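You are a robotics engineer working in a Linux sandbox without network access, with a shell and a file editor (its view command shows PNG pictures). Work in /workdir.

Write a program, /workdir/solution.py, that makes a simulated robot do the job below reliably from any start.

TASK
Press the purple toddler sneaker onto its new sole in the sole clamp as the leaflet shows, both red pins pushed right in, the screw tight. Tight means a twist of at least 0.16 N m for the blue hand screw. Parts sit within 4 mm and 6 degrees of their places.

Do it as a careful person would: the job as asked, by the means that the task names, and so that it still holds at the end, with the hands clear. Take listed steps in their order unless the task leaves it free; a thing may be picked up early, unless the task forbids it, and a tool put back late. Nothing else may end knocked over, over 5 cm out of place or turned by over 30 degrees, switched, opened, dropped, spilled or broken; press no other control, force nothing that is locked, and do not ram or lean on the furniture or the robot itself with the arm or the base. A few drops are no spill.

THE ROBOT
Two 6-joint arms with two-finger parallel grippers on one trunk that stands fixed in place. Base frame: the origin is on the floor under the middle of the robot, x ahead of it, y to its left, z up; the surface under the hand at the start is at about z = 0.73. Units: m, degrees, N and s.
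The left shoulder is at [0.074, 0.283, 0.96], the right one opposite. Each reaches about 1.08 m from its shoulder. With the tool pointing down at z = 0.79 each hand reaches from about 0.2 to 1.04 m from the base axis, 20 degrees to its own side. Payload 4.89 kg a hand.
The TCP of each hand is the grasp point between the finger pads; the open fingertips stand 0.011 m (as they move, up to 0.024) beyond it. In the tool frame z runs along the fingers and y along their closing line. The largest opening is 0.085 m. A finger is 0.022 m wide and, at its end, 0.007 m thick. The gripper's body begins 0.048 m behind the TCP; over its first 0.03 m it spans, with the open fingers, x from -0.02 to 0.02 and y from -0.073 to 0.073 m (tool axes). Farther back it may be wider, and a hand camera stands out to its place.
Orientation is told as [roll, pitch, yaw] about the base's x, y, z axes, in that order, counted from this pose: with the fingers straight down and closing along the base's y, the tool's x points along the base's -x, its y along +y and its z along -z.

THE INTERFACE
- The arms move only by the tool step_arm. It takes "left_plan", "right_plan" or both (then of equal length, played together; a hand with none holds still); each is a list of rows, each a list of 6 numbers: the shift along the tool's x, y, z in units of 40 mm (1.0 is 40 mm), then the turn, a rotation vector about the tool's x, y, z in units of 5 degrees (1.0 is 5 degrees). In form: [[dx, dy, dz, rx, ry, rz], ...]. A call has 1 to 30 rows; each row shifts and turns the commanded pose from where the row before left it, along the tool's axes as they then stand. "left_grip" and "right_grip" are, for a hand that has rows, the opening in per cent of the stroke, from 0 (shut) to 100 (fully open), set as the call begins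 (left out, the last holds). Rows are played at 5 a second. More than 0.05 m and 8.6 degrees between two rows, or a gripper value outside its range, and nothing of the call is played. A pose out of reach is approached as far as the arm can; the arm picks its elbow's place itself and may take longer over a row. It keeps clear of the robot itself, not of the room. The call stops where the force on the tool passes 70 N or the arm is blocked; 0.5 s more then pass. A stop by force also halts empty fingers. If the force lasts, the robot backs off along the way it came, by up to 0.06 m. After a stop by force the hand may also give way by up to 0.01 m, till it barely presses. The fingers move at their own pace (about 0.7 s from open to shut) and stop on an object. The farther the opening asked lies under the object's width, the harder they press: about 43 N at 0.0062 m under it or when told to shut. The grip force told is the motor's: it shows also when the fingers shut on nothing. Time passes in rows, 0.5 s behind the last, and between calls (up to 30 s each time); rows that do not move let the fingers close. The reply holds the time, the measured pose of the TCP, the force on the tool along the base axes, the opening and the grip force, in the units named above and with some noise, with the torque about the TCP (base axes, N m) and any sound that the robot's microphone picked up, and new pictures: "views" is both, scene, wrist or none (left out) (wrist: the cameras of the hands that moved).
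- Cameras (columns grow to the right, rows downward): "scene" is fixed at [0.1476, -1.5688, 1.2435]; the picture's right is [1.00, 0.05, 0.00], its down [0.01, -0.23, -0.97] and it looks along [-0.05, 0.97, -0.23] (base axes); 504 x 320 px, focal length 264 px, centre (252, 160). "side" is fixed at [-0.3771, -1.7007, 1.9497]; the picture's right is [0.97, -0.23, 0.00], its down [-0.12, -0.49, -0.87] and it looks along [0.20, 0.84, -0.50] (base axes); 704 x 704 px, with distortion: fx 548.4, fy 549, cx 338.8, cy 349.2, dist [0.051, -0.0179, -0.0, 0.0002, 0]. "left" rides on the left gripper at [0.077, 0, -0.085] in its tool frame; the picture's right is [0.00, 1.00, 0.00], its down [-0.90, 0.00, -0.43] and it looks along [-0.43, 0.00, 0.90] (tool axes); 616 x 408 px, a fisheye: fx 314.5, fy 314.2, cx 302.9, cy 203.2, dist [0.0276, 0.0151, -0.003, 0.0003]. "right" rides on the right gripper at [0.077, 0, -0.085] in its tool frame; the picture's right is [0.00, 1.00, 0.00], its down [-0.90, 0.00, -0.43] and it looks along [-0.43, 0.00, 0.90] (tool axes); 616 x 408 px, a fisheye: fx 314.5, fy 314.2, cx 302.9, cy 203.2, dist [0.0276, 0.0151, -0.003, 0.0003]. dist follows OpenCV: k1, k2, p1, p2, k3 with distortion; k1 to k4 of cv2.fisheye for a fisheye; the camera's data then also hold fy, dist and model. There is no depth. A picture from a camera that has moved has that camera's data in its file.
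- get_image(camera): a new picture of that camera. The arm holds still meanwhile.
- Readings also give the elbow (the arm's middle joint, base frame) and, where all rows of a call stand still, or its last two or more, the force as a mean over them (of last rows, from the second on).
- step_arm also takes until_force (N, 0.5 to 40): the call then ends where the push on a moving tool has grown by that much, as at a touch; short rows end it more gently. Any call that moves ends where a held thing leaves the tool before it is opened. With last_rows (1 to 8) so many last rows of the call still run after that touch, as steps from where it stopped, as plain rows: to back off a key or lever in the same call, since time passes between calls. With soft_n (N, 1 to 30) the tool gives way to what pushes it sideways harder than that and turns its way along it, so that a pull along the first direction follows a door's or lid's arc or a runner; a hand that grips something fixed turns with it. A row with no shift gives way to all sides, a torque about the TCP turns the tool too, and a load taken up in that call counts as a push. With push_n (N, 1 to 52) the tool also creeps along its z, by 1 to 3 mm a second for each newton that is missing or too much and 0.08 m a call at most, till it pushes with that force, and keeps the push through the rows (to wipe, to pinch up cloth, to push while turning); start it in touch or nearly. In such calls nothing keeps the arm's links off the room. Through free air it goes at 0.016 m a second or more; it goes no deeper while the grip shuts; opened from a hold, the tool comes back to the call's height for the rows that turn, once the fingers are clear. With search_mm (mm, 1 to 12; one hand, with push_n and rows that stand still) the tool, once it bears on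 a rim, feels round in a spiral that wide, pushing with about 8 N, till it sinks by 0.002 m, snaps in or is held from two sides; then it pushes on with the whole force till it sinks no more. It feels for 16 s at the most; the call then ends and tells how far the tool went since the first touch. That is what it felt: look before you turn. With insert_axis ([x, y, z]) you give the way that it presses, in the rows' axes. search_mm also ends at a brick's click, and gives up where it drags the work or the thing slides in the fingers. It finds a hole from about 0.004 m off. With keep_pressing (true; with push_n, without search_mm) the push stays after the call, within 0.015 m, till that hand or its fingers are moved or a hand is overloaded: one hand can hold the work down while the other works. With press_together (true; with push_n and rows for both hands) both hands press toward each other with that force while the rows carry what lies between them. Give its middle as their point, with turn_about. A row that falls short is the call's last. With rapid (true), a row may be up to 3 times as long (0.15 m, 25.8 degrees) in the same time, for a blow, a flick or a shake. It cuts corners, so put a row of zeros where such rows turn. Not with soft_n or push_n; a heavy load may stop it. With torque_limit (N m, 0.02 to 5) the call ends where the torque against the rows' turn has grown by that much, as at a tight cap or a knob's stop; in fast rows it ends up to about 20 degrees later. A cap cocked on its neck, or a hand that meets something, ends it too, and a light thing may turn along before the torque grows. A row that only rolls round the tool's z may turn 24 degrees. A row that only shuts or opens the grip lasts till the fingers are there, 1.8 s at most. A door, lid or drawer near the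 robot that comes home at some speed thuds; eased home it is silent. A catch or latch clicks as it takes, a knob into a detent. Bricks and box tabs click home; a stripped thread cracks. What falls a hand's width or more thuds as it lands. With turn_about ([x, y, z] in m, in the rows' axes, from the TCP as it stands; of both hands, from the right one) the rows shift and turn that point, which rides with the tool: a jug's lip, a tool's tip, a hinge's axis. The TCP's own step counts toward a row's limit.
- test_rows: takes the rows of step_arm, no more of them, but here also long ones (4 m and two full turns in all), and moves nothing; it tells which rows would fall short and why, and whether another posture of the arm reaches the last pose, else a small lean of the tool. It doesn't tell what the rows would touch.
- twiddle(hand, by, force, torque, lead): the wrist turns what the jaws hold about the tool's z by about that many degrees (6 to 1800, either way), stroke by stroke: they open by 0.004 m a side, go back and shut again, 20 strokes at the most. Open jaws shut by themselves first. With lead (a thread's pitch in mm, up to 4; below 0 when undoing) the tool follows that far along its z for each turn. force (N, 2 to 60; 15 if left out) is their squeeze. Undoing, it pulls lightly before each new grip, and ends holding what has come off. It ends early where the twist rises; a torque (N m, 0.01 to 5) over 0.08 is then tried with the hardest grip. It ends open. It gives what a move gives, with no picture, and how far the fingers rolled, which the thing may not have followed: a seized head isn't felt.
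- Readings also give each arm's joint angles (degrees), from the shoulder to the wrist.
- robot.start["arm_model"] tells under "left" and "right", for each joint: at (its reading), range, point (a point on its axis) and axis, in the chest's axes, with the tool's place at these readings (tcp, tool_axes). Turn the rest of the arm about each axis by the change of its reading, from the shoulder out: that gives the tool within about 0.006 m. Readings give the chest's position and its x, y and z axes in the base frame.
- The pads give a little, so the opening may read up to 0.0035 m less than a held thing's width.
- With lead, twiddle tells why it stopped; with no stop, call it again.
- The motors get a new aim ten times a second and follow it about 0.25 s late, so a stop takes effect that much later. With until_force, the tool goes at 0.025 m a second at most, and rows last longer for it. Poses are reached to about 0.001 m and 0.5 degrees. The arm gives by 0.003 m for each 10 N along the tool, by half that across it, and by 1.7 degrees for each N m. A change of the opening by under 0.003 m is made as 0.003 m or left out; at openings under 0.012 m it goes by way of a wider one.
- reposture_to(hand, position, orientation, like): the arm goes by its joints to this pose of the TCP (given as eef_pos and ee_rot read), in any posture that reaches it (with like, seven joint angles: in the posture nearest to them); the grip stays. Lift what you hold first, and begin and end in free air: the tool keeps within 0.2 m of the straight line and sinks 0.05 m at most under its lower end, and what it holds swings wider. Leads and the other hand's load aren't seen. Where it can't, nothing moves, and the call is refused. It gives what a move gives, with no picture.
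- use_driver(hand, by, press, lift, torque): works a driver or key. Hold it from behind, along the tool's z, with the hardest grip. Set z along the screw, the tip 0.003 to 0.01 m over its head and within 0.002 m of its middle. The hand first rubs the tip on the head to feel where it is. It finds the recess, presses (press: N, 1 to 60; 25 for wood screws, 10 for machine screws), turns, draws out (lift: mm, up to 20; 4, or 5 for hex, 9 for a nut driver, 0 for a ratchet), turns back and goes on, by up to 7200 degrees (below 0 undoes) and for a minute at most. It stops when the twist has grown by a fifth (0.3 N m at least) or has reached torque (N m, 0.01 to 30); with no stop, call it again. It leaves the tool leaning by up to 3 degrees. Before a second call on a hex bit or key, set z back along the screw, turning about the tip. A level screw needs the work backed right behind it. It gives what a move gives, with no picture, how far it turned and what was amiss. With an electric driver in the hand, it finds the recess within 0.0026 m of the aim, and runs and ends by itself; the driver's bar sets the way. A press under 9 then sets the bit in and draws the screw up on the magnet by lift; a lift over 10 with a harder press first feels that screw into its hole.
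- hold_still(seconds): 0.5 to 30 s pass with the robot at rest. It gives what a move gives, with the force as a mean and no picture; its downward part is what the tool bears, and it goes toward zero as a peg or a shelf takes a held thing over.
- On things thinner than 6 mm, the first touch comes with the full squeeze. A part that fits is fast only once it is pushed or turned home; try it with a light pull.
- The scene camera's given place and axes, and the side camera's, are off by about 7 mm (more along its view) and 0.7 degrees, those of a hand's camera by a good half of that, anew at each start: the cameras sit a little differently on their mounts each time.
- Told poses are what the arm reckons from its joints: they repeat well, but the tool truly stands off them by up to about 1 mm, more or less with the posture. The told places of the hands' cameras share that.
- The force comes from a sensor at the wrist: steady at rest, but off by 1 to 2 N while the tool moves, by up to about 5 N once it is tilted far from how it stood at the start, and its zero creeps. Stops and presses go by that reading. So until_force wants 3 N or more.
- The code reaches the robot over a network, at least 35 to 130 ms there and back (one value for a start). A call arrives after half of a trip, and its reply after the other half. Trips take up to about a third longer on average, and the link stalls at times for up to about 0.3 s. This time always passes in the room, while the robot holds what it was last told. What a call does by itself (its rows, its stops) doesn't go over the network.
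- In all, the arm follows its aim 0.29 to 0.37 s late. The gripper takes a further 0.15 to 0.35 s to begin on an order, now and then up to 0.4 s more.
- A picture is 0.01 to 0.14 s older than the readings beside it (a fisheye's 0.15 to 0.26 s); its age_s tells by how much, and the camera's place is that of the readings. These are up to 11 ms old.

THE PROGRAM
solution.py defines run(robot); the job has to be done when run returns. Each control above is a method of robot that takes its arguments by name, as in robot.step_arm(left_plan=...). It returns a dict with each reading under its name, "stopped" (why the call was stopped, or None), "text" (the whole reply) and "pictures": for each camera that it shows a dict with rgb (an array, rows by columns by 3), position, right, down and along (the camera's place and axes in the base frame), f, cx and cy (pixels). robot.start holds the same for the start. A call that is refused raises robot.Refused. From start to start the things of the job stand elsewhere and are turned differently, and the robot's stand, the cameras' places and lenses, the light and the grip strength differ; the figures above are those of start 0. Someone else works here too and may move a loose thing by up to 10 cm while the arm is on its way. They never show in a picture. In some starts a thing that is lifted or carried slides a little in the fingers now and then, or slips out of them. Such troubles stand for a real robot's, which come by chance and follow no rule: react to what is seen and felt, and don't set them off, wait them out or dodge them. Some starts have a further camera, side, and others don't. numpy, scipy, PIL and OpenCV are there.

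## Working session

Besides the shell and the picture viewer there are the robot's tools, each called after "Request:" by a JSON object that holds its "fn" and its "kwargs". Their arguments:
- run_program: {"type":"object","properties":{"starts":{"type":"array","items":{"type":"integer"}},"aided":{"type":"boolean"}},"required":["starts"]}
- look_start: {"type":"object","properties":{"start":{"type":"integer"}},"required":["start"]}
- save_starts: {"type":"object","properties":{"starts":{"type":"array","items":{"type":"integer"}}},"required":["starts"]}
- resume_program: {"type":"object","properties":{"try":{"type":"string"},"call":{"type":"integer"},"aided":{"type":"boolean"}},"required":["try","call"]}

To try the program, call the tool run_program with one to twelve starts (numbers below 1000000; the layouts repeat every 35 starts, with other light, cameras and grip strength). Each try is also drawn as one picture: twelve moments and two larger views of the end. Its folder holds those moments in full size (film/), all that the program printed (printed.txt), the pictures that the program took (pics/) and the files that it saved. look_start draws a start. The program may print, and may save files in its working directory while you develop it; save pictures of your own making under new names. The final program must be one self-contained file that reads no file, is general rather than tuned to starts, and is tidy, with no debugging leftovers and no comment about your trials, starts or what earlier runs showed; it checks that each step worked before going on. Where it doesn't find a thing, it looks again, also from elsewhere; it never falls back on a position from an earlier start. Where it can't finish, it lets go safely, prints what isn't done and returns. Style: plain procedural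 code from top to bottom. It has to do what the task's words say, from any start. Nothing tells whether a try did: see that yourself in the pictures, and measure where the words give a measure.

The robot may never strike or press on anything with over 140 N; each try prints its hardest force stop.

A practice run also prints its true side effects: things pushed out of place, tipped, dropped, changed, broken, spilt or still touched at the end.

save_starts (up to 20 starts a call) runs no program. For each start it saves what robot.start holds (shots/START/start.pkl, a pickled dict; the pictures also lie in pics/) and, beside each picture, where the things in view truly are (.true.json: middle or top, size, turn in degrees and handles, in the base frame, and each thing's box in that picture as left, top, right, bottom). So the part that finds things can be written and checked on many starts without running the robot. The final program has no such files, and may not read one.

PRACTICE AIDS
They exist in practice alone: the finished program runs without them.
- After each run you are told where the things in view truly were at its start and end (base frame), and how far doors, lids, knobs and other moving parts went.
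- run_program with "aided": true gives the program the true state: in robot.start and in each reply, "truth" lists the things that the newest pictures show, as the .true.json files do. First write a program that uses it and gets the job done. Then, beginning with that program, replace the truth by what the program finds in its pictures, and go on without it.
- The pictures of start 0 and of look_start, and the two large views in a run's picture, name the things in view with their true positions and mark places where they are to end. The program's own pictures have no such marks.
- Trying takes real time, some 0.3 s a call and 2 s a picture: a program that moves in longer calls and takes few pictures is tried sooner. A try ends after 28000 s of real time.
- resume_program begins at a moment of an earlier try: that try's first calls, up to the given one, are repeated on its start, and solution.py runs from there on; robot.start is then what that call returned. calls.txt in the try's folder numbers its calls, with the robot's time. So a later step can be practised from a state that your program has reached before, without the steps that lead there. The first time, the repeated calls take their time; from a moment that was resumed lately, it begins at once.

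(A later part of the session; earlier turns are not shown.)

```bash
cd /workdir && cat src/50_plan.py
```

```text
# ---------------------------------------------------------------- planning

# Where each thing may be gripped: a frame whose y is the closing line, the width there, how far the
# fingertips may pass the frame's origin, and what speaks against that grip.
FLAT_GRIPS = [(shift(x, y, 5) @ turn(z=yaw), width, 4, cost) for x, y, yaw, width, cost in (
    (-24, -1.6, -2, 52, 0), (-36, -1, -2, 52, 1), (-52, 0, -1, 52, 3), (-70, 0, 0, 51, 5), (38, 0.7, 0, 66.5, 3), (52, 0.9, 0, 66, 5))]
GRIPS = {"pad": FLAT_GRIPS,
         "sole": FLAT_GRIPS,
         "sneaker": [(shift(-24, -1.7, 20) @ turn(z=-2), 56, 14, 0), (shift(-36, -1, 20) @ turn(z=-2), 56, 14, 1),
                     (shift(36, 0, 10), 64, 8, 3), (shift(-24, -1.7, 30) @ turn(z=-2), 54, 10, 4), (shift(-62, 0, 30), 52, 10, 5)],
         "block": [(shift(z=z), 27, 10, 0) for z in (10, 60)] + [(shift(z=z) @ turn(z=90), 52, 12, 3) for z in (15, 28, 42, 55)],
         "beam": [(shift(x, 0, 11), 24, 9, abs(x) / 15) for x in (-3, 15, 35, -75)],
         "pin": [(shift(-15), 28, 8, 0), (shift(-9), 28, 8, 1), (shift(-15) @ turn(x=90), 18, 10, 2),
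                 *((shift(-9, y) @ turn(z=90), 18, 8, 4) for y in (-17, 17))],
         "screw": [*((turn(x=angle), 56, 8, abs(angle) / 4) for angle in (0, -20, 20)), (shift(z=-38), 11, 8, 8),
                   *((shift(y=y) @ turn(x=90), 14, 8, 3) for y in (-27, -24, 24, 27))]}
SOFT = ("pad", "sole", "sneaker")
SKEWS = [(yaw, 0) for yaw in (0, 5, -5, 9, -9)] + [(0, roll) for roll in (8, -8, 16, -16)]
CORNERS = np.array(list(itertools.product((0, 1), repeat=3)))


def obstacles(*but, more=((0, 0, 0),)):
    return cKDTree(np.concatenate([more] + [apply(pose, shape_of(name)["cloud"])
                                            for name, pose in world.items() if name not in but]))


def arm_balls(hand, joints):
    """The tool's pose, and the middles and radii of balls that hold the arm from the elbow on."""
    tool, arm = links_at(hand, joints)
    middles = [np.linspace(a, b, 6) for a, b in zip(arm, [*arm[1:], apply(tool, (0, 0, -140))])]
    return tool, np.concatenate(middles), np.linspace(75, 45, 24)


def arm_cloud(hand, margin=0.0):
    """Points all round an arm and its hand as they stand."""
    tool, middles, radii = arm_balls(hand, joints_now(hand))
    ways, boxes = np.array(list(itertools.product((-1, 0, 1), repeat=3))), hand_boxes(opening(hand))
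    on_arm = middles[:, None] + (radii[:, None, None] + margin) * unit(ways)
    on_hand = apply(tool, boxes.mean(1)[:, None] + (np.diff(boxes, axis=1) / 2 + margin) * ways)
    return np.concatenate([on_arm, on_hand]).reshape(-1, 3)


def room(hand, joints, width, things, carried=None):
    """How far the arm, the hand and what it carries (points in the tool's frame) stay off the bench and the things."""
    if joints is None:
        return -1.0
    (tool, middles, radii), boxes = arm_balls(hand, joints), hand_boxes(width)
    near = apply(inverse(tool), things.data)
    near = near[(near[:, 2] < 50) & (abs(near[:, 1]) < 100) & (abs(near[:, 0] - 20) < 105)]
    gaps = length(np.maximum(0, np.maximum(boxes[:, :1] - near, near - boxes[:, 1:])))
    heights = apply(tool, np.delete(boxes, (0, 3), 0)[:, CORNERS, (0, 1, 2)])[..., 2] - state["bench"]
    arm_gaps = np.minimum(things.query(middles, distance_upper_bound=100)[0], middles[:, 2] - state["bench"]) - radii
    least = min(gaps.min(initial=25), heights.min(), arm_gaps.min())
    if carried is not None:
        points = apply(tool, carried)
        least = min(least, things.query(points, distance_upper_bound=25)[0].min(), points[:, 2].min() - state["bench"])
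    return least


def route(hand, start, goal, width, things, carried):
    """Joint angles to swing through from start to goal without touching anything, or None."""
    def clear(a, b):
        share, sweep = 0.0, abs(b - a) @ [17, 17, 13, 8, 7, 3] + 1
        while share < 1:
            gap = room(hand, a + share * (b - a), width, things, carried)
            if gap < min(15, *(least + 0.1 * abs(a + share * (b - a) - end) @ [17, 17, 13, 8, 7, 3] for end, least in ends)):
                return False
            share += max(gap, 5) / sweep
        return True

    def shortened(way):
        if len(way) < 3:
            return way
        last = next((i for i in range(len(way) - 1, 1, -1) if clear(way[0], way[i])), 1)
        return way[:1] + shortened(way[last:])

    ends = [(end, min(0.7 * gap, gap - 2)) for end in (start, goal) for gap in [room(hand, end, width, things, carried)]]
    if clear(start, goal):
        return [start, goal]
    chance, trees = np.random.default_rng(0), ([[start]], [[goal]])
    for attempt in range(1500):
        growing, other = trees[attempt % 2], trees[1 - attempt % 2]
        way = growing[int(len(growing) * chance.random() ** 2)]
        step = chance.random() * chance.normal((-70, 0, 90, 0, 0, 0), np.array([70, 70, 60, 8, 8, 8]) * min(1, 0.3 + attempt / 60))
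        joints = joints_for(hand, nudged(links_at(hand, way[-1])[0], step[:3], step[3:]), bend=8)
        if joints is not None and clear(way[-1], joints):
            growing.append(way + [joints])
            for rest in other[:1] + other[1:][-2:]:
                if clear(joints, rest[-1]):
                    return shortened((growing[-1] + rest[::-1])[::1 - 2 * (attempt % 2)])
    return None


def way_out(hand, pose, width, things, distance=55):
    """The room on the best straight way by which open fingers leave this pose, and the pose at its end."""
    best = -1.0, None
    for angle in np.radians([0, 25, -25, 50, -50, 80, -80]):
        poses = [pose @ shift(gone * np.sin(angle), 0, -gone * np.cos(angle)) for gone in np.linspace(distance, 8, 5)]
        if joints_for(hand, poses[0]) is not None:
            gaps = [room(hand, joints_for(hand, step), width, things) for step in poses]
            least = min(min(gaps), gaps[0] / 2)
            if least > best[0] + 1:
                best = least, poses[0]
            if least > 4:
                break
    return best


def grips_on(name, pose):
    """The ways to take a thing from the bench, as tool poses in the thing's frame.

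    The fingers may come a little askew ("take"); the thing then lines up as they shut ("grip").
    """
    for (frame, width, depth, cost), lean, flip in itertools.product(GRIPS[kind_of(name)], range(-180, 180, 10), (0, 180)):
        grip = frame @ turn(y=lean) @ turn(z=flip) @ turn(y=180)
        tool = pose @ grip
        if tool[2, 2] > -0.45 or abs(tool[2, 1]) > 0.5:
            continue
        for yaw, roll in SKEWS:
            take = nudged(tool, 0, roll * np.cross(tool[:3, 1], (0, 0, 1)) + (0, 0, yaw))
            across, closing, down = abs(take[2, :3])
            ahead = 7 * take[2, 0] * down
            lowest = take[2, 3] - (11 - abs(ahead)) * across - (width / 2 + 10) * closing
            passing = min(depth, (lowest - state["bench"] - 1.5) / down)
            if passing - width / 2 * np.radians(abs(roll)) > -2:
                back = shift(ahead, 0, passing - finger_reach(width))
                yield {"take": inverse(pose) @ take @ back, "grip": grip @ back, "width": width,
                       "cost": cost + (depth - passing) / 3 + abs(yaw) / 4 + abs(roll) / 3}


def stretch(hand, pose):
    """What speaks against a tool pose for the arm: a lean, and joints near their ends."""
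    joints = joints_for(hand, pose, bend=16)
    if joints is None or abs(joints[5]) > 172:
        return np.inf
    return 2 * (1 + pose[2, 2]) + max(0, 32 - joints[2]) / 8 + max(0, abs(joints[5]) - 160) / 10


def crowding(hand, pose, width, things):
    """What speaks against a tool pose for lack of room."""
    gap = room(hand, joints_for(hand, pose), width, things)
    return max(0, 12 / (gap - 1) - 1.8) if gap > 2.5 else np.inf


def takes_of(name, pose):
    """The ways in which either hand has the reach and the room to take a thing at this pose."""
    others, takes = obstacles(name), []
    for hand, plan in itertools.product(HANDS, grips_on(name, pose)):
        cost = plan["cost"] + stretch(hand, pose @ plan["take"]) + max(0, -SIDE[hand] * pose[1, 3]) / 150
        if cost < np.inf:
            cost += sum(max(0, 4 - max(apart(pose @ plan["take"], tried)) / 6) for tried in state["tried"])
            for gap in GAPS:
                crowded = crowding(hand, pose @ plan["take"], plan["width"] + gap, others) + GAPS[0] - gap
                if crowded < np.inf:
                    takes.append({**plan, "cost": cost + crowded, "hand": hand, "gap": gap})
                    break
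    return takes


def best_transfer(name, pose, takes, goals, way):
    """The best of these takes, with the goal to which it brings the thing in along the way, or None."""
    others, everything, best = obstacles(name), obstacles(name, more=apply(pose, shape_of(name)["cloud"])), None
    pairs = [(take["cost"] + stretch(take["hand"], goal @ take["grip"]), take, goal) for take in takes for goal in goals]
    for cost, take, goal in sorted(pairs, key=lambda pair: pair[0]):
        hand, start, end, limit = take["hand"], pose @ take["take"], goal @ take["grip"], best["cost"] if best else np.inf
        narrow, wide = take["width"] + take["gap"], take["width"] + GAPS[0]
        if cost >= limit:
            break
        cost += stretch(hand, nudged(end, way)) / 2 + 2 * (room(hand, joints_for(hand, end), take["width"], others) < 0.5)
        cost += max(crowding(hand, nudged(end, share * way), wide, others) for share in (0, 0.6, 1.3))
        if (cost < limit and room(hand, joints_for(hand, start), narrow, everything) > 1.2
                and way_out(hand, start, narrow, everything)[0] > 1.2 and way_out(hand, end, wide, others)[0] > 1.5):
            best = {**take, "cost": cost, "goal": goal}
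    return best


def free_spots(name):
    """Poses on the bench in front of the clamp where the thing would lie clear of the others, the roomiest first."""
    others, rest, spots = obstacles(name), RESTS.get(kind_of(name), [shift()])[0], []
    for x, y, yaw in itertools.product(range(-300, 301, 50), range(-210, -60, 35), range(0, 360, 45)):
        pose = world["clamp"] @ shift(x, y) @ turn(z=yaw) @ rest
        points = apply(pose, shape_of(name)["cloud"][::4])
        gap = min(40, others.query(points, distance_upper_bound=40)[0].min())
        if gap > 10 and apply(inverse(world["clamp"]), points)[:, 1].min() > -262:
            spots.append((apart(pose, world[name])[0] / 10 + abs(x) / 20 - gap, pose))
    return [pose for _, pose in sorted(spots, key=lambda spot: spot[0])]


def best_detour(name, takes, goals, way):
    """The best transfer to a free spot from which the thing can be taken again and brought to a goal, or None."""
    plans = []
    for spot in free_spots(name)[:90] if takes else []:
        first = best_transfer(name, world[name], takes, [spot], np.array([0, 0, 30.0]))
        second = first and best_transfer(name, spot, takes_of(name, spot), goals, way)
        if second:
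            plans.append({**first, "cost": first["cost"] + second["cost"]})
        if len(plans) == 6:
            break
    return min(plans, key=lambda plan: plan["cost"], default=None)
```

```bash
cd /workdir && cat src/60_moves.py
```

```text
# ---------------------------------------------------------------- moving and looking

# Views of the bench: x, y to the hand's own side, height over the bench, yaw and lean.
SURVEY = [(700, 270, 250, 0, -12), (780, 60, 250, 0, 8), (800, 280, 240, 80, 0), (950, 280, 240, 0, 22),
          (820, 230, 240, -80, 0), (940, 280, 230, -150, 22), (700, 200, 200, -150, 0)]


def look(hand):
    play(hand, [], rest=1, views="wrist")
    return make_view(hand, state["reply"]["pictures"][hand])


def slide(hand, pose, pace, **options):
    """A straight move that may touch something; gives why it stopped, if it did."""
    return play(hand, straight(state["aim"][hand], pose, pace), **options)


def fly(hand, poses):
    """A move through free air, which has to arrive."""
    for _ in range(3):
        if play(hand, poses):
            raise Setback(state["reply"]["stopped"])
        off = max(apart(tool_now(hand), poses[-1]))
        state["aim"][hand] = between(poses[-1], tool_now(hand), 0.25 if off < 2 else 1)
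        if off < 2:
            return
        poses = straight(tool_now(hand), poses[-1], 8)
    raise Setback("the %s hand did not get where it was sent" % hand)


def move(hand, pose, pace=10.0):
    if joints_for(hand, pose, bend=0) is None:
        raise Setback("the %s hand cannot reach that far" % hand)
    fly(hand, straight(state["aim"][hand], pose, pace))


def travel(hand, pose, width=None):
    """Takes a hand, and what it holds, round the other arm and the things on the bench to a pose.

    Fingers that are to shut do so at once; they open only on arrival.
    """
    name, goal = load.get("hand") == hand and load["name"], joints_for(hand, pose, bend=6)
    if width is not None and width < opening(hand) - 2:
        play(hand, [], width, rest=3)
    carried = apply(load["pose"], shape_of(name)["cloud"][::2]) if name else None
    things = obstacles(name, more=arm_cloud(other_hand(hand)))
    way = goal is not None and route(hand, joints_now(hand), goal, opening(hand), things, carried)
    if not way:
        raise Setback("there is no free way for the %s hand" % hand)
    fly(hand, [pose for a, b in zip(way, way[1:]) for pose in swing(hand, a, b, 22 if name else 32)])
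    if width is not None and width > opening(hand) + 2:
        play(hand, [], width, rest=5)


def park(hand):
    pose = pointing_down(520, SIDE[hand] * 480, state["bench"] + 290)
    if max(apart(tool_now(hand), pose)) > 10:
        travel(hand, pose)


def survey(hand):
    park(other_hand(hand))
    views = []
    for x, y, height, yaw, lean in SURVEY:
        travel(hand, pointing_down(x, SIDE[hand] * y, state["bench"] + height, -SIDE[hand] * yaw, lean), OPEN)
        views.append(look(hand))
    return views


def whole_bench():
    y = world["clamp"][1, 3] if "clamp" in world else 0
    return (560, 1220), (y - 450, y + 620), (0, 360)


def learn_the_bench():
    """Calibrates the cameras and finds the clamp, the parts and what else stands in the way."""
    views = survey("right") + survey("left")
    calibrate(views)
    state["model view"] = {view["hand"]: view for view in views}
    state["hue"] = {hand: bench_hue([view for view in views if view["hand"] == hand]) for hand in HANDS}
    for name in ("clamp", "leaflet", "stand", "brush", *PLACES):
        score, pose = search(name, views, whole_bench()[:2] + ((-150, -30) if name == "leaflet" else (0, 360),))
        note("found", name, score)
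        if score > (0.22 if name in PLACES else 0.13):
            world[name] = pose
    if "clamp" not in world:
        raise Setback("the clamp was not found")


def views_of(point):
    """Pictures of a place from three sides."""
    hand, views = HANDS[int(point[1] < 0)], []
    park(other_hand(hand))
    for yaw in sorted((-100, 0, 100), reverse=bool(SIDE[hand] * joints_now(hand)[5] > 0)):
        poses = [pointing_down(*point[:2], state["bench"], yaw, lean) @ shift(0, 0, -distance)
                 for lean in (0, 15, 30, 45) for distance in (220, 180, 280)]
        for pose in [pose for pose in poses if room(hand, joints_for(hand, pose), OPEN, obstacles()) > 20][:1]:
            travel(hand, pose, OPEN)
            views.append(look(hand))
    return views


def find(name):
    """Looks for a thing round the place where it was last seen, then all over the bench."""
    last, score = world.pop(name, None), 0.0
    if last is not None:
        score, pose = search_thoroughly(name, views_of(last[:3, 3]), around(last[:3, 3], 180))
    if score < 0.27:
        score, pose = search_thoroughly(name, survey("right") + survey("left"), whole_bench())
    note("find", name, score, None if pose is None else (*pose[:3, 3], *rotvec(pose)), tru(name))
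    if score < 0.22:
        raise Setback("the %s was not found" % name)
    world[name] = pose


def watch(hand, points):
    """Points the free hand's camera at these points, from where it sees most of them."""
    other, options = other_hand(hand), []
    things, model = obstacles(more=arm_cloud(other, 25)), state["model view"][hand]
    for distance, aside, lean in itertools.product((170, 220, 280, 350), (30, 40, 50, 60, 70), (25, 40, 55)):
        pose = shift(*points.mean(0)) @ turn(z=-SIDE[hand] * aside) @ pointing_down(0, 0, 0, 0, lean) @ shift(z=-distance)
        if room(hand, joints_for(hand, pose), OPEN, things) > 20:
            view = {**model, "told": pose @ inverse(model["tools"][hand][0]) @ model["told"],
                    "tools": {hand: (pose, OPEN), other: (tool_now(other), opening(other))}}
            seen = in_sight(view, points, {"clamp": world["clamp"]}).mean()
            options.append((seen ** 2 * (150 + aside + lean) / (distance + 100), pose))
    if not options:
        raise Setback("the %s hand has no place to watch from" % hand)
    travel(hand, best_of(options)[1], OPEN)


def both_views(name):
    """A picture from each hand, with the camera's place corrected by what this part goes into."""
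    anchor, views = "beam" if name == "screw" else "clamp", [look(hand) for hand in HANDS]
    for view in views:
        seen, agreement = fit(anchor, world[anchor], [view], (1.2, 1.2, 1.2, 0.15, 0.15, 0.2))
        if agreement > 0.3:
            view["told"] = world[anchor] @ inverse(seen) @ view["told"]
    return views


# ---------------------------------------------------------------- taking and putting

# How far beside its place a part is offered, attempt by attempt: along the clamp, and across that.
ASIDES = [(0, 0), (0, 0), (-1, -1), (1, 1), (1, -1), (-1, 1), (0, -2), (0, 2)]


def squashed(tool, share):
    """What squeezing to this share of its width does to a soft thing between the fingers."""
    return tool @ np.diag([1, share, 1, 1]) @ inverse(tool)


def holding():
    return state["reply"][load["hand"] + "_finger_force"] > 0.8 and opening(load["hand"]) > 4


def follow_load(views, guesses=None, shares=None, spread=(3, 1.5, 3, 1.5, 4, 2)):
    """Sees how the load lies in the fingers; it may have sunk in them since the last look."""
    name, tool = load["name"], tool_now(load["hand"])
    if not holding():
        raise Setback("the %s is not in the fingers" % name)
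    guesses = guesses or [nudged(world[name], (0, 0, -sink)) for sink in (0, 4, 8, 13)]
    pads, fits = tool @ shift(z=finger_reach(load["width"]) - 6), []
    for guess, share in itertools.product(guesses, shares or [load["share"]]):
        pose, agreement = fit(name, squashed(tool, share) @ guess, views, spread, pads)
        fits.append((score_of(name, pose, views, agreement) + 0.02 * (guess is guesses[0]), share, pose))
    score, load["share"], pose = best_of(fits)
    pose = squashed(tool, 1 / load["share"]) @ pose
    note("  load", score, load["share"], diff(world[name], pose), opening(load["hand"]))
    if score < 0.14:
        raise Setback("the %s cannot be made out in the fingers" % name)
    world[name], load["pose"] = pose, inverse(tool) @ pose


def tool_for(pose):
    """The tool pose that puts the load at this pose."""
    return pose @ inverse(load["pose"])


def check_before_taking(name, view):
    """Makes sure that the thing and its neighbours are still where they were seen; gives its exact pose."""
    for other in PLACES:
        if other in world and other != name and not in_place(other) and apart(world[other], world[name])[0] < 220:
            seen, share = colour_share(other, world[other], [view])
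            if seen > 0.6 and share < 0.3:
                score, pose = search(other, [view], around(world[other][:3, 3], 130))
                note("neighbour", other, seen, share, score)
                if score > 0.3:
                    world[other] = pose
    score, pose = judged(name, world[name], [view], ON_BENCH)
    rival, elsewhere = search(name, [view], around(pose[:3, 3], 120))
    note("pick", name, view["hand"], score, diff(world[name], pose), rival, tru(name))
    if score < 0.17 or (rival > score + 0.03 and 6 < apart(middle(name, pose), middle(name, elsewhere))[0]):
        raise Setback("the %s is no longer where it was" % name)
    return pose


def pick(name, plan):
    """Takes a thing and lifts it a little."""
    hand, width, spread = plan["hand"], plan["width"], plan["width"] + plan["gap"]
    park(other_hand(hand))
    hover = inverse(world[name]) @ way_out(hand, world[name] @ plan["take"], spread, obstacles())[1]
    travel(hand, world[name] @ hover, spread)
    pose = world[name] = check_before_taking(name, look(hand))
    if room(hand, joints_for(hand, pose @ plan["take"], bend=6), spread, obstacles(name)) < 0.3:
        raise Setback("there is no room for the fingers beside the %s" % name)
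    move(hand, pose @ hover)
    touched = slide(hand, pose @ plan["take"], 4, until_force=6)
    score = judged(name, pose, [look(hand)], (1, 1, 0, 0, 0, 1))[0]
    note("  between", score, touched, force(hand))
    if touched or score < 0.13:
        slide(hand, pose @ hover, 6)
        raise Setback("the fingers did not get round the %s" % name)
    play(hand, [], width - 11 if width > 23 else 0, rest=6)
    note("  shut", width, opening(hand), state["reply"][hand + "_finger_force"], force(hand))
    load.update(name=name, hand=hand, pose=inverse(plan["grip"]), width=width, share=1.0, origin=pose)
    world[name], share = tool_now(hand) @ load["pose"], opening(hand) / width
    follow_load([look(hand)], [world[name], pose], [share - 0.02, share, share + 0.02] if name in SOFT else None,
                (1.5, 1.5, 0.5, 1, 1, 2))
    move(hand, raised(hand, state["aim"][hand], 30), 6)


def raised(hand, pose, height):
    """A tool pose that much higher, and drawn back as far as the arm's reach demands."""
    poses = [nudged(pose, (-back * height, 0, height)) for back in (0, 0.15, 0.3, 0.6)]
    return next((pose for pose in poses if joints_for(hand, pose, bend=6) is not None), poses[-1])


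def let_go():
    """Opens the fingers and draws them away from the thing."""
    hand, name, width = load["hand"], load["name"], load["width"] + GAPS[0]
    if room(hand, joints_now(hand), width, obstacles(name)) < 1:
        width = load["width"] + GAPS[-1]
    load.clear()
    play(hand, [], width, rest=5)
    away = way_out(hand, state["aim"][hand], width, obstacles())[1]
    move(hand, state["aim"][hand] @ shift(z=-30) if away is None else away, 8)


def lay_down(spots):
    """Puts the load on the first of these spots for which the hand has the reach and the room."""
    hand, things = load["hand"], obstacles(load["name"])
    spot = next((spot for spot in spots if min(room(hand, joints_for(hand, tool_for(nudged(spot, (0, 0, height)))),
                                                    load["width"] + GAPS[0], things) for height in (0, 30)) > 2), spots[-1])
    travel(hand, raised(hand, tool_for(spot), 30))
    lower(tool_for(spot))
    let_go()


def lower(end):
    """Lowers the load till it bears on something."""
    hand = load["hand"]
    if not slide(hand, nudged(end, (0, 0, 4)), 2.5, until_force=5):
        slide(hand, nudged(end, (0, 0, -4)), 0.8, until_force=3)


def ease_in(end, along):
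    """Lowers the beam into its pockets, working it to and fro where its ends pass the end walls."""
    hand = load["hand"]
    if not slide(hand, nudged(end, (0, 0, 16)), 2.5, until_force=6):
        play(hand, [nudged(end, 2 * np.sin(row * np.pi / 4) * along + (0, 0, 15.5 - 0.4 * row)) for row in range(17)])
        lower(end)


def push_in(end, inward):
    """Feeds a pin into its hole, and on till its head meets the post."""
    hand = load["hand"]
    if not slide(hand, nudged(end, -43 * inward), 1.5, until_force=6) and not slide(hand, end, 2.5, until_force=38):
        note("  friction", force(hand), tool_now(hand)[:3, 3] - end[:3, 3])
        slide(hand, nudged(end, 14 * inward), 0.8, until_force=12)


def insert(goal, way):
    """Brings the load to its goal along the way, under the eye of the other hand, and lets go only once it is there."""
    name, hand, along = load["name"], load["hand"], world["clamp"][:3, 0]
    travel(hand, tool_for(nudged(goal, way + 12 * unit(way))))
    watch(other_hand(hand), np.concatenate([some_points(name, nudged(goal, share * way)) for share in (0, 1)]))
    follow_load(both_views(name))
    move(hand, tool_for(nudged(goal, way)))
    for aside in ASIDES:
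        follow_load(both_views(name))
        end = tool_for(nudged(goal, aside @ np.array([along, np.cross(along, unit(way))])))
        move(hand, nudged(end, way))
        if kind_of(name) == "pin":
            push_in(end, -unit(way))
        elif name == "beam":
            ease_in(end, along)
        else:
            lower(end)
        note("  down", bool(state["reply"]["stopped"]), tool_now(hand)[:3, 3] - end[:3, 3], force(hand))
        follow_load(both_views(name))
        off = (middle(name, world[name]) - middle(name, goal))[:3, 3]
        note("  seated", diff(goal, world[name]))
        short, beside = {"pin": (28, 5), "screw": (12, 4)}.get(kind_of(name), (3.5, 3))
        if off @ unit(way) < short and length(np.cross(off, unit(way))) < beside:
            let_go()
            return inspect(name, goal)
        slide(hand, nudged(end, way), 4)
    raise Setback("the %s does not go in" % name)


def inspect(name, goal):
    """Sees where a part has come to rest."""
    views = both_views(name)
    score, pose = best_of(judged(name, guess, views, (2, 2, 2, 2, 2, 2)) for guess in (goal, world[name]))
    note("  after", score, diff(goal, pose), tru(name))
    if score < 0.2:
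        raise Setback("the %s is not where it was put" % name)
    world[name] = pose
```

```bash
cd /workdir && cat src/70_job.py dev/tools.py dev/m.py dev/drop.py build.sh n.sh
```

```text
# ---------------------------------------------------------------- the job

# Where each part goes, in the clamp's frame (x to the toe, y away from the robot), and from where it comes in.
PIN_PLACES = [shift(x, -18.2, 135) @ turn(z=90) @ turn(x=flip) for x in (-120.5, 120.5) for flip in (0, 180)]
PLACES = {"pad": ([shift(z=16)], (0, 0, 42)),
          "sole": ([shift(z=26)], (0, 0, 32)),
          "sneaker": ([shift(z=37.3)], (0, 0, 22)),
          "block": ([shift(-41, 0, 79) @ turn(z=yaw) @ turn(x=flip) @ shift(z=-35)
                     for yaw in (0, 180) for flip in (0, 180)], (0, 0, 62)),
          "beam": ([shift(z=124.5)], (0, 0, 38)),
          "first pin": (PIN_PLACES, (0, -58, 0)),
          "second pin": (PIN_PLACES, (0, -58, 0)),
          "screw": ([shift(-41, 0, 196) @ turn(z=yaw) for yaw in range(0, 360, 30)], (0, 0, 35))}
SCREW_HOME = 180.5  # the height of the handle once the screw is down
PITCH = 4.0
TWIST = 0.26  # N m


def goals_of(name):
    goals = [world["clamp"] @ place for place in PLACES[name][0]]
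    return [goal for goal in goals if not is_twin(name, goal)]


def nearest_goal(name):
    return min(goals_of(name), key=lambda goal: sum(apart(middle(name, goal), middle(name, world[name]))))


def in_place(name):
    """Whether a part sits in the clamp; a pin may still stand out of its hole, and the screw may be loose."""
    if name not in world:
        return False
    off = inverse(middle(name, nearest_goal(name))) @ middle(name, world[name])
    if kind_of(name) == "pin":
        return abs(off[0, 3]) < 30 and length(off[1:3, 3]) < 3 and length(rotvec(off)) < 5
    if name == "screw":
        return length(off[:2, 3]) < 3 and -20 < off[2, 3] < 4 and off[2, 2] > 0.99
    return length(off[:2, 3]) < 3 and abs(off[2, 3]) < 3.5 and length(rotvec(off)) < 4.5


def recover():
    """Gets both hands empty and clear of the things after a setback."""
    if load:
        play(load["hand"], [], rest=4)
        if holding() and apart(world[load["name"]], load["origin"])[0] > 10:
            lay_down(free_spots(load["name"]) + [load["origin"]])
        else:
            let_go()
    for hand in HANDS:
        if room(hand, joints_now(hand), opening(hand), obstacles()) < 3:
            slide(hand, nudged(state["aim"][hand] @ shift(z=-25), (0, 0, 20)), 4, until_force=15)


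def put_in(name):
    """Puts a part in its place, by way of a free spot if no grip takes it there at once."""
    way, doubt, state["tried"] = world["clamp"][:3, :3] @ PLACES[name][1], name not in world, []
    for _ in range(12):
        try:
            if doubt:
                recover()
                find(name)
            if in_place(name):
                return
            doubt, takes = True, takes_of(name, world[name])
            direct = best_transfer(name, world[name], takes, goals_of(name), way)
            plan = direct or best_detour(name, takes, goals_of(name), way)
            if not plan:
                raise Setback("no grip reaches the %s" % name)
            note("plan", name, bool(direct), plan["cost"], plan["gap"], (world[name] @ plan["take"])[:3, 2], (plan["goal"] @ plan["grip"])[:3, 2])
            state["tried"].append(world[name] @ plan["take"])
            pick(name, plan)
            if direct:
                insert(plan["goal"], way)
                doubt = not in_place(name)
            else:
                lay_down([plan["goal"]] + free_spots(name))
        except Setback as setback:
            print("Setback:", setback)
    raise Setback("the %s could not be put in its place" % name)


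def push_home(name):
    """Pushes a pin that still stands out with the shut fingers."""
    goal, inward = nearest_goal(name), world["clamp"][:3, 1]
    hand = HANDS[int(goal[1, 3] < world["clamp"][1, 3])]
    for _ in range(4):
        gap = (goal[:3, 3] - world[name][:3, 3]) @ inward
        if gap < 1.2:
            return
        end = pointing_down(*goal[:3, 3] - 18 * inward, 0, 30) @ shift(11, 0, -finger_reach(0))
        start = nudged(end, -(gap + 15) * inward)
        park(other_hand(hand))
        travel(hand, start, 0)
        watch(other_hand(hand), some_points(name, goal))
        slide(hand, end, 2, until_force=38)
        slide(hand, nudged(end, 15 * inward), 0.8, until_force=20)
        note("  pushed", gap, tool_now(hand)[:3, 3] - end[:3, 3], force(hand))
        world[name] = nudged(goal, (tool_now(hand)[:3, 3] - end[:3, 3]) @ inward * inward)
        slide(hand, start, 5)
        inspect(name, goal)
    raise Setback("the %s does not go right in" % name)


def twist(hand):
    return state["reply"][hand + "_ft_torque"][2]


def over_handle(hand, height, lean=0.5):
    """The tool pose across the ends of the screw's handle that leaves the wrist the longest turn."""
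    yaw = np.degrees(np.arctan2(world["screw"][1, 0], world["screw"][0, 0]))
    poses = [pointing_down(*world["screw"][:3, 3] + (0, 0, height), yaw + flip, lean) for flip in (0, 180)]
    options = [(SIDE[hand] * joints[5], pose) for pose in poses for joints in [joints_for(hand, pose, bend=6)] if joints is not None]
    if not options:
        raise Setback("the screw is out of reach")
    return best_of(options)[1]


def stroke(hand):
    """Grips the handle and turns it on; gives whether the screw has become tight."""
    play(hand, [], rest=2)
    zero, start = twist(hand), state["aim"][hand]
    play(hand, [], 40, rest=6)
    if opening(hand) < 50:
        raise Setback("the fingers missed the screw's handle")
    if play(hand, [start @ shift(z=PITCH * angle / 360) @ turn(z=angle) for angle in range(5, 146, 5)], torque_limit=0.14):
        for _ in range(7):
            if twist(hand) - zero < TWIST:
                play(hand, [state["aim"][hand] @ turn(z=3)], rest=1)
                note("    step", twist(hand) - zero)
    tight, angle = twist(hand) - zero >= TWIST, rotvec(inverse(start) @ tool_now(hand))[2]
    note("  stroke", angle, twist(hand) - zero, force(hand))
    play(hand, [], 72, rest=5)
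    left = world["screw"][2, 3] - world["clamp"][2, 3] - SCREW_HOME
    world["screw"] = nudged(world["screw"], (0, 0, -min(left, PITCH * angle / 360)), (0, 0, -angle))
    return tight


def tighten():
    """Turns the screw down, stroke by stroke, till it is tight, and sees that it has gone all the way."""
    hand = HANDS[int(world["screw"][1, 3] < 0)]
    park(other_hand(hand))
    grip = over_handle(hand, -4)
    travel(hand, nudged(grip, (0, 0, 50), (0, -10, 0)), 72)
    move(hand, grip, 5)
    watch(other_hand(hand), some_points("screw", world["screw"]))
    for _ in range(24):
        tight = stroke(hand)
        if tight:
            break
        fly(hand, swing(hand, joints_now(hand), joints_for(hand, over_handle(hand, -4), bend=6), 20))
    move(hand, nudged(state["aim"][hand], (0, 0, 55), (0, -10, 0)), 6)
    inspect("screw", world["screw"])
    if not tight or world["screw"][2, 3] - world["clamp"][2, 3] > SCREW_HOME + 3:
        raise Setback("the screw is not tight")


def run(robot):
    state.update({"robot": robot, "reply": robot.start, "bench": 730.0, "mount": {hand: np.eye(4) for hand in HANDS},
                  "arm": {hand: measure_arm(robot.start, hand) for hand in HANDS}})
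    state["aim"] = {hand: tool_now(hand) for hand in HANDS}
    try:
        learn_the_bench()
        for name in PLACES:
            snap(name)
            put_in(name)
            if kind_of(name) == "pin":
                push_home(name)
        snap("tighten")
        tighten()
        print("Done: the sneaker is pressed onto its sole, both pins are in and the screw is tight.")
    except (Setback, robot.Refused) as setback:
        print("Not done:", setback)
    try:
        recover()
        for hand in HANDS:
            park(hand)
    except (Setback, robot.Refused) as setback:
        print("The hands are not clear:", setback)
import pickle
np.set_printoptions(precision=2, suppress=True, linewidth=200)
LOG=[]; NOTES=[]; CALLS=[0]
def diff(a,b):
    d=inverse(a)@b; return np.r_[d[:3,3],rotvec(d)]
def note(*a):
    f=lambda x: '%.2f'%x if isinstance(x,(float,np.floating)) else str(np.array(x)) if isinstance(x,tuple) else str(x)
    NOTES.append('[c%d v%d] '%(CALLS[0],len(LOG)-1)+' '.join(f(x) for x in a))
_look=look
def look(hand):
    v=_look(hand)
    LOG.append(({k:(x if k!='rgb' else cv2.imencode('.png',x)[1]) for k,x in v.items() if k!='smooth'},dict(world),dict(load),state['reply'].get('truth')))
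    return v
class Counted:
    def __init__(s,r): s.r=r; s.start=r.start; s.Refused=r.Refused
    def __getattr__(s,k):
        def f(**a):
            out=getattr(s.r,k)(**a); CALLS[0]+=1
            t=[l for l in out['text'].split('\n') if any(w in l.lower() for w in('sound','short','reach','heard'))]
            if t: note('TEXT',' / '.join(t)[:300])
            return out
        return f
SNAP={}
def snap(label):
    SNAP[CALLS[0]]=pickle.dumps(({k:v for k,v in state.items() if k not in('robot','reply')},world)); note('SNAP',label)
def restore(robot,folder,call):
    s,w=pickle.loads(pickle.load(open(folder+'/snap.pkl','rb'))[call]); state.update(s,robot=robot,reply=robot.start); world.update(w); CALLS[0]=call; state['aim']={h:tool_now(h) for h in HANDS}
def finish():
    pickle.dump((LOG,{k:state.get(k) for k in('mount','bench','hue')}),open('log.pkl','wb')); pickle.dump(SNAP,open('snap.pkl','wb'))
    open('notes.txt','w').write('\n'.join(NOTES)+'\n')
KIND={'shaped foam pad':'pad','small white sole':'sole','purple toddler sneaker':'sneaker','wooden pressing block':'block','cross beam':'beam','red lock pin':'pin','blue hand screw':'screw'}
def tru(name):
    return [(np.array(t['centre'])*1000,t.get('yaw'),t.get('tilt')) for t in state['reply'].get('truth') or [] if KIND.get(t['name'])==kind_of(name)]
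_run=run; _print=print; SETBACKS=[]
def print(*a):
    note('PRINT',*a)
    SETBACKS.append((CALLS[0],{k:v for k,v in state['reply'].items() if k not in('pictures','truth')},dict(world),dict(load),dict(state['aim'])))
    if not a[0].startswith('Setback'): _print(*a)
def run(robot):
    try: _run(Counted(robot))
    except Exception as e:
        import traceback; note(traceback.format_exc()); _print('CRASH',e)
    finish(); pickle.dump(SETBACKS,open('setbacks.pkl','wb'))
# lets each part fall once, somewhere on its way
_fly=fly; _insert=insert; ARMED=[]; DROPPED=set()
def insert(goal,way):
    if load['name'] not in DROPPED: DROPPED.add(load['name']); ARMED.append(1)
    return _insert(goal,way)
def fly(hand,poses):
    if ARMED and load.get('hand')==hand:
        ARMED.clear(); r=np.random.default_rng(int(abs(poses[0][0,3])*1000)); k=min(int(r.random()**0.7*len(poses)),len(poses)-2)+1
        play(hand,poses[:k]); note('DROP',load['name'],k,len(poses),world[load['name']][:3,3])
        play(hand,poses[k:k+2],load['width']+6,rest=2); play(hand,[],rest=3)
        raise Setback('emulated drop')
    _fly(hand,poses)
_put_in=put_in
cat /workdir/src/*.py /workdir/dev/tools.py /workdir/dev/${1:-m}.py > /workdir/solution.py
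# n.sh RUN_startS from-label [to-label] : notes between two SNAPs
sed 's/array//g' /workdir/runs/$1/notes.txt | awk -v a="SNAP $2" -v b="SNAP ${3:-zzz}" 'index($0,a){p=1} index($0,b){p=0} p' | cut -c1-${W:-170} | sed 's/  */ /g'
```

```bash
cd /workdir && sh build.sh m && cat dev/env.py dev/pics.py dev/zoom.py dev/see.py && ls runs | tail -20
```

```text
import glob, pickle, sys, time; sys.path.insert(0,"/workdir/dev")
for _f in sorted(glob.glob('/workdir/src/*.py')): exec(compile(open(_f).read(), _f, 'exec'))
from util import sheet
np.set_printoptions(precision=2, suppress=True, linewidth=170)
_s=pickle.load(open('/workdir/shots/0/start.pkl','rb'))
def reset():
    state.clear(); world.clear()
    state.update(reply=_s, arm={h: measure_arm(_s, h) for h in HANDS}, fingers={h: np.eye(4) for h in HANDS}, mount={h: np.eye(4) for h in HANDS}, bench=730.0, held={}, done=[], heading={}); state['tried']=[]
def load_survey(d):
    reset()
    log,tr=pickle.load(open(d+'/log.pkl','rb')); V=[]
    for h,T,w,p in log:
        v=make_view(h,p); v['tools']={h:(T,w)}; V.append(v)
    return V,list({(t['name'],tuple(t['centre'])):t for t in tr}.values())
SUR=sorted(glob.glob('/workdir/runs/006_*'),key=lambda d:int(d.split('start')[1]))
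def load_q3():
    reset(); V=[]
    for i,p in enumerate(pickle.load(open('/workdir/dev/Q3.pkl','rb'))):
        h='right' if i<38 else 'left'
        v=make_view(h,p); C=shift(77,0,-85); C[:3,:3]=np.array([[0,1,0],[-.9026,0,-.4305],[-.4305,0,.9026]]).T
        v['tools']={h:(v['told']@inverse(C),85)}; V.append(v)
    return V
LYING=shift(z=8.8)@turn(y=-97)
def true_pose(kind,c,yaw,z=730):
    T=shift(1000*c[0],1000*c[1],z)@turn(z=yaw)
    if kind=='pin': return T@turn(z=90)@shift(-14.5,0,9)
    if kind=='screw': return T@turn(z=90)@shift(-29.3)@LYING
    return T
W3={'clamp':true_pose('',(.86,-.02),-90),'stand':true_pose('',(.89,-.325),-90),'pad':true_pose('',(0.744,0.345),-176),'sole':true_pose('',(0.885,0.213),170),
 'sneaker':true_pose('',(0.767,-0.262),86),'block':true_pose('',(0.656,-0.277),-164),'beam':true_pose('',(0.701,-0.034),-137),
 'first pin':true_pose('pin',(0.662,0.188),-140),'second pin':true_pose('pin',(0.662,-0.205),45),'screw':true_pose('screw',(0.854,-0.412),-169)}
def crop(view,pts,size=460,gamma=0.6,dots=None,pad=12):
    """zoomed crop around 3D points with dots [(points,colour)]"""
    px=project(view,pts); lo=np.maximum(px.min(0)-pad,0); hi=np.minimum(px.max(0)+pad,[615,407])
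    if (hi-lo).min()<20: return None
    s=size/(hi-lo).max(); M=np.array([[s,0,-lo[0]*s],[0,s,-lo[1]*s]])
    im=cv2.warpAffine(view['rgb'][:,:,::-1],M,tuple(((hi-lo)*s).astype(int).tolist()),flags=cv2.INTER_CUBIC)
    im=(255*(im/255.)**gamma).astype(np.uint8)
    for P,c in dots or []:
        for p in ((project(view,P) if P.shape[1]==3 else P)-lo)*s: cv2.circle(im,(int(p[0]*16),int(p[1]*16)),12,c,-1,cv2.LINE_AA,4)
    return im
def best_views(V,name,n,part=None,pose=None):
    P=apply(world[name] if pose is None else pose,shape_of(name)['cloud'] if part is None else part); sc=[]
    for i,v in enumerate(V):
        s=in_sight(v,P[::5],{}); sc.append(s.mean()**2/length(camera(v)[:3,3]-P.mean(0)))
    return [i for i in np.argsort(sc)[::-1][:n] if sc[i]>0]
def show(V,name,n=8,size=620,part=None,pose=None):
    pose=world[name] if pose is None else pose
    P=apply(pose,shape_of(name)['cloud'] if part is None else part); ims=[]
    for i in best_views(V,name,n,part,pose):
        e,_=visible_edges(V[i],name,pose,1200)
        im=crop(V[i],P,size,dots=[(e,(0,255,0))],gamma=0.6)
        if im is not None: cv2.putText(im,str(i),(3,14),0,0.5,(0,0,255)); ims.append(im)
    return ims
def diff(a,b):
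    d=inverse(a)@b; return np.r_[d[:3,3],rotvec(d)]
KIND={'shaped foam pad':'pad','small white sole':'sole','purple toddler sneaker':'sneaker','wooden pressing block':'block','cross beam':'beam','red lock pin':'pin','blue hand screw':'screw','press leaflet':'leaflet','small polishing brush':'brush'}
def true_world(tr,start,z=730):
    sh={13:-50,1:50,5:50,24:50,21:100}.get(start%35,0)/1000
    W={'clamp':true_pose('',(.86,-.02+sh),-90,z),'stand':true_pose('',(.89,-.325+sh),-90,z)}
    for t in tr:
        k=KIND.get(t['name'])
        if k:
            P=true_pose(k,t['centre'],t['yaw'],z)
            if k=='screw' and t['tilt']<20: P=true_pose('',t['centre'],t['yaw']+90,z)@shift(z=66)
            W[k if k!='pin' else ('second pin' if 'first pin' in W else 'first pin')]=P
    return W
import os
def cal_survey(d):
    V,tr=load_survey(d); f=d+'/cal.pkl'
    if not os.path.exists(f):
        calibrate(V); pickle.dump((state['mount'],state['bench']),open(f,'wb'))
    state['mount'],state['bench']=pickle.load(open(f,'rb'))
    return V,true_world(tr,int(d.split('start')[1]),state['bench'])
def load_run(d):
    reset(); L,st=pickle.load(open(sorted(glob.glob('/workdir/runs/'+d+'*'))[0]+'/log.pkl','rb')); state.update(st); V=[]
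    for v,w,h,t in L:
        v['rgb']=cv2.imdecode(v['rgb'],1); v['smooth']=cv2.GaussianBlur(v['rgb'].astype(np.float32),(0,0),0.7); v.update(world=w,held=h,truth=t); v['tools']=v.get('tools') or {v['hand']:(v['tool'],v['width'])}; V.append(v)
    return V
def overlay(v,W=None,names=None,gamma=0.7,label=''):
    world.clear(); world.update(W or v['world']); im=(255*(v['rgb'][:,:,::-1]/255.)**gamma).astype(np.uint8).copy()
    for n in (names if names is not None else world):
        if n in world:
            for p in project(v,visible_edges(v,n,world[n],400)[0]): cv2.circle(im,(int(p[0]*16),int(p[1]*16)),8,(0,255,0),-1,cv2.LINE_AA,4)
    cv2.putText(im,label,(3,14),0,0.5,(0,0,255)); return im
def note(*a): pass
def pose_state(v):
    """puts the offline state at the moment of a logged view"""
    r={}
    for h,(T,w) in v['tools'].items():
        r[h+'_eef_pos']=T[:3,3]/1000; r[h+'_ee_rot']=Rotation.from_matrix((T@turn(y=-180))[:3,:3]).as_euler('xyz',degrees=True)
        r[h+'_gripper_width']=w/1000; r[h+'_joint angles']=np.insert(joints_for(h,T,0),2,0)
    state['reply']=r; state['aim']={h:v['tools'][h][0] for h in HANDS}
    world.clear(); world.update(v['world']); load.clear(); load.update(v['held'])
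def plan_view(W,label='',s=0.55,extra=None):
    im=np.full((int(620*s),int(1050*s),3),255,np.uint8); col={'pad':(120,160,200),'sole':(0,200,230),'sneaker':(200,0,160),'block':(30,100,160),'beam':(90,90,90),'pin':(0,0,255),'screw':(255,60,0)}
    for n,P in W.items():
        for p in apply(P,shape_of(n)['cloud']): cv2.circle(im,(int((560-p[1])*s),int((1200-p[0])*s)),1,col.get(kind_of(n),(190,190,190) if p[2]<790 else (120,150,120)),-1)
    for p in (extra if extra is not None else []): cv2.circle(im,(int((560-p[1])*s),int((1200-p[0])*s)),1,(0,160,0),-1)
    cv2.putText(im,label,(3,14),0,0.5,(0,0,255)); im[0]=0; im[:,0]=0; return im
# pics.py run name idx...
exec(open('/workdir/dev/env.py').read())
V=load_run(sys.argv[1]); sheet([overlay(V[int(i)],names=sys.argv[2].split(','),label=i) for i in sys.argv[3:]],'/workdir/v/a.png')
exec(open('/workdir/dev/env.py').read())
V=load_run(sys.argv[1]); name=sys.argv[2]; ims=[]
for i in map(int,sys.argv[3:]):
    v=V[i]; W=V[min(i+2,len(V)-1)]['world'] if 0 else v['world']; world.clear(); world.update(W)
    P=apply(W[name],shape_of(name)['cloud'])
    dots=[(visible_edges(v,n,W[n],1500)[0],(0,255,0) if n==name else (255,255,0)) for n in (name,'clamp')]
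    im=crop(v,P,500,dots=dots,pad=35)
    if im is not None: cv2.putText(im,str(i),(3,14),0,0.5,(0,0,255)); ims.append(im)
sheet(ims,'/workdir/v/a.png',1520)
# see.py run names idx...
exec(open('/workdir/dev/env.py').read())
V=load_run(sys.argv[1]); names=[n for n in sys.argv[2].split(',') if n]; ims=[]
for i in map(int,sys.argv[3:]):
    j=i+1
    if j<len(V)-1 and V[i]['hand']=='left' and V[j]['hand']=='right' and np.allclose(V[i]['tools']['right'][0],V[j]['tools']['right'][0],atol=1): j+=1
    n=V[min(j,len(V)-1)]; W=dict(n['world']); L=n['held']
    if V[i]['held']:
        L=L or V[i]['held']; T=V[i]['tools'][L['hand']][0]; W[L['name']]=squashed(T,L['share'])@T@L['pose']
    ims.append(overlay(V[i],W,names,label=str(i)))
sheet(ims,'/workdir/v/a.png')
017_start3
018_start3
019_start2
019_start4
019_start7
019_start9
020_start0
020_start19
020_start2
020_start23
020_start24
020_start29
020_start33
020_start6
021_start11
021_start14
021_start16
021_start24
021_start6
021_start8
```

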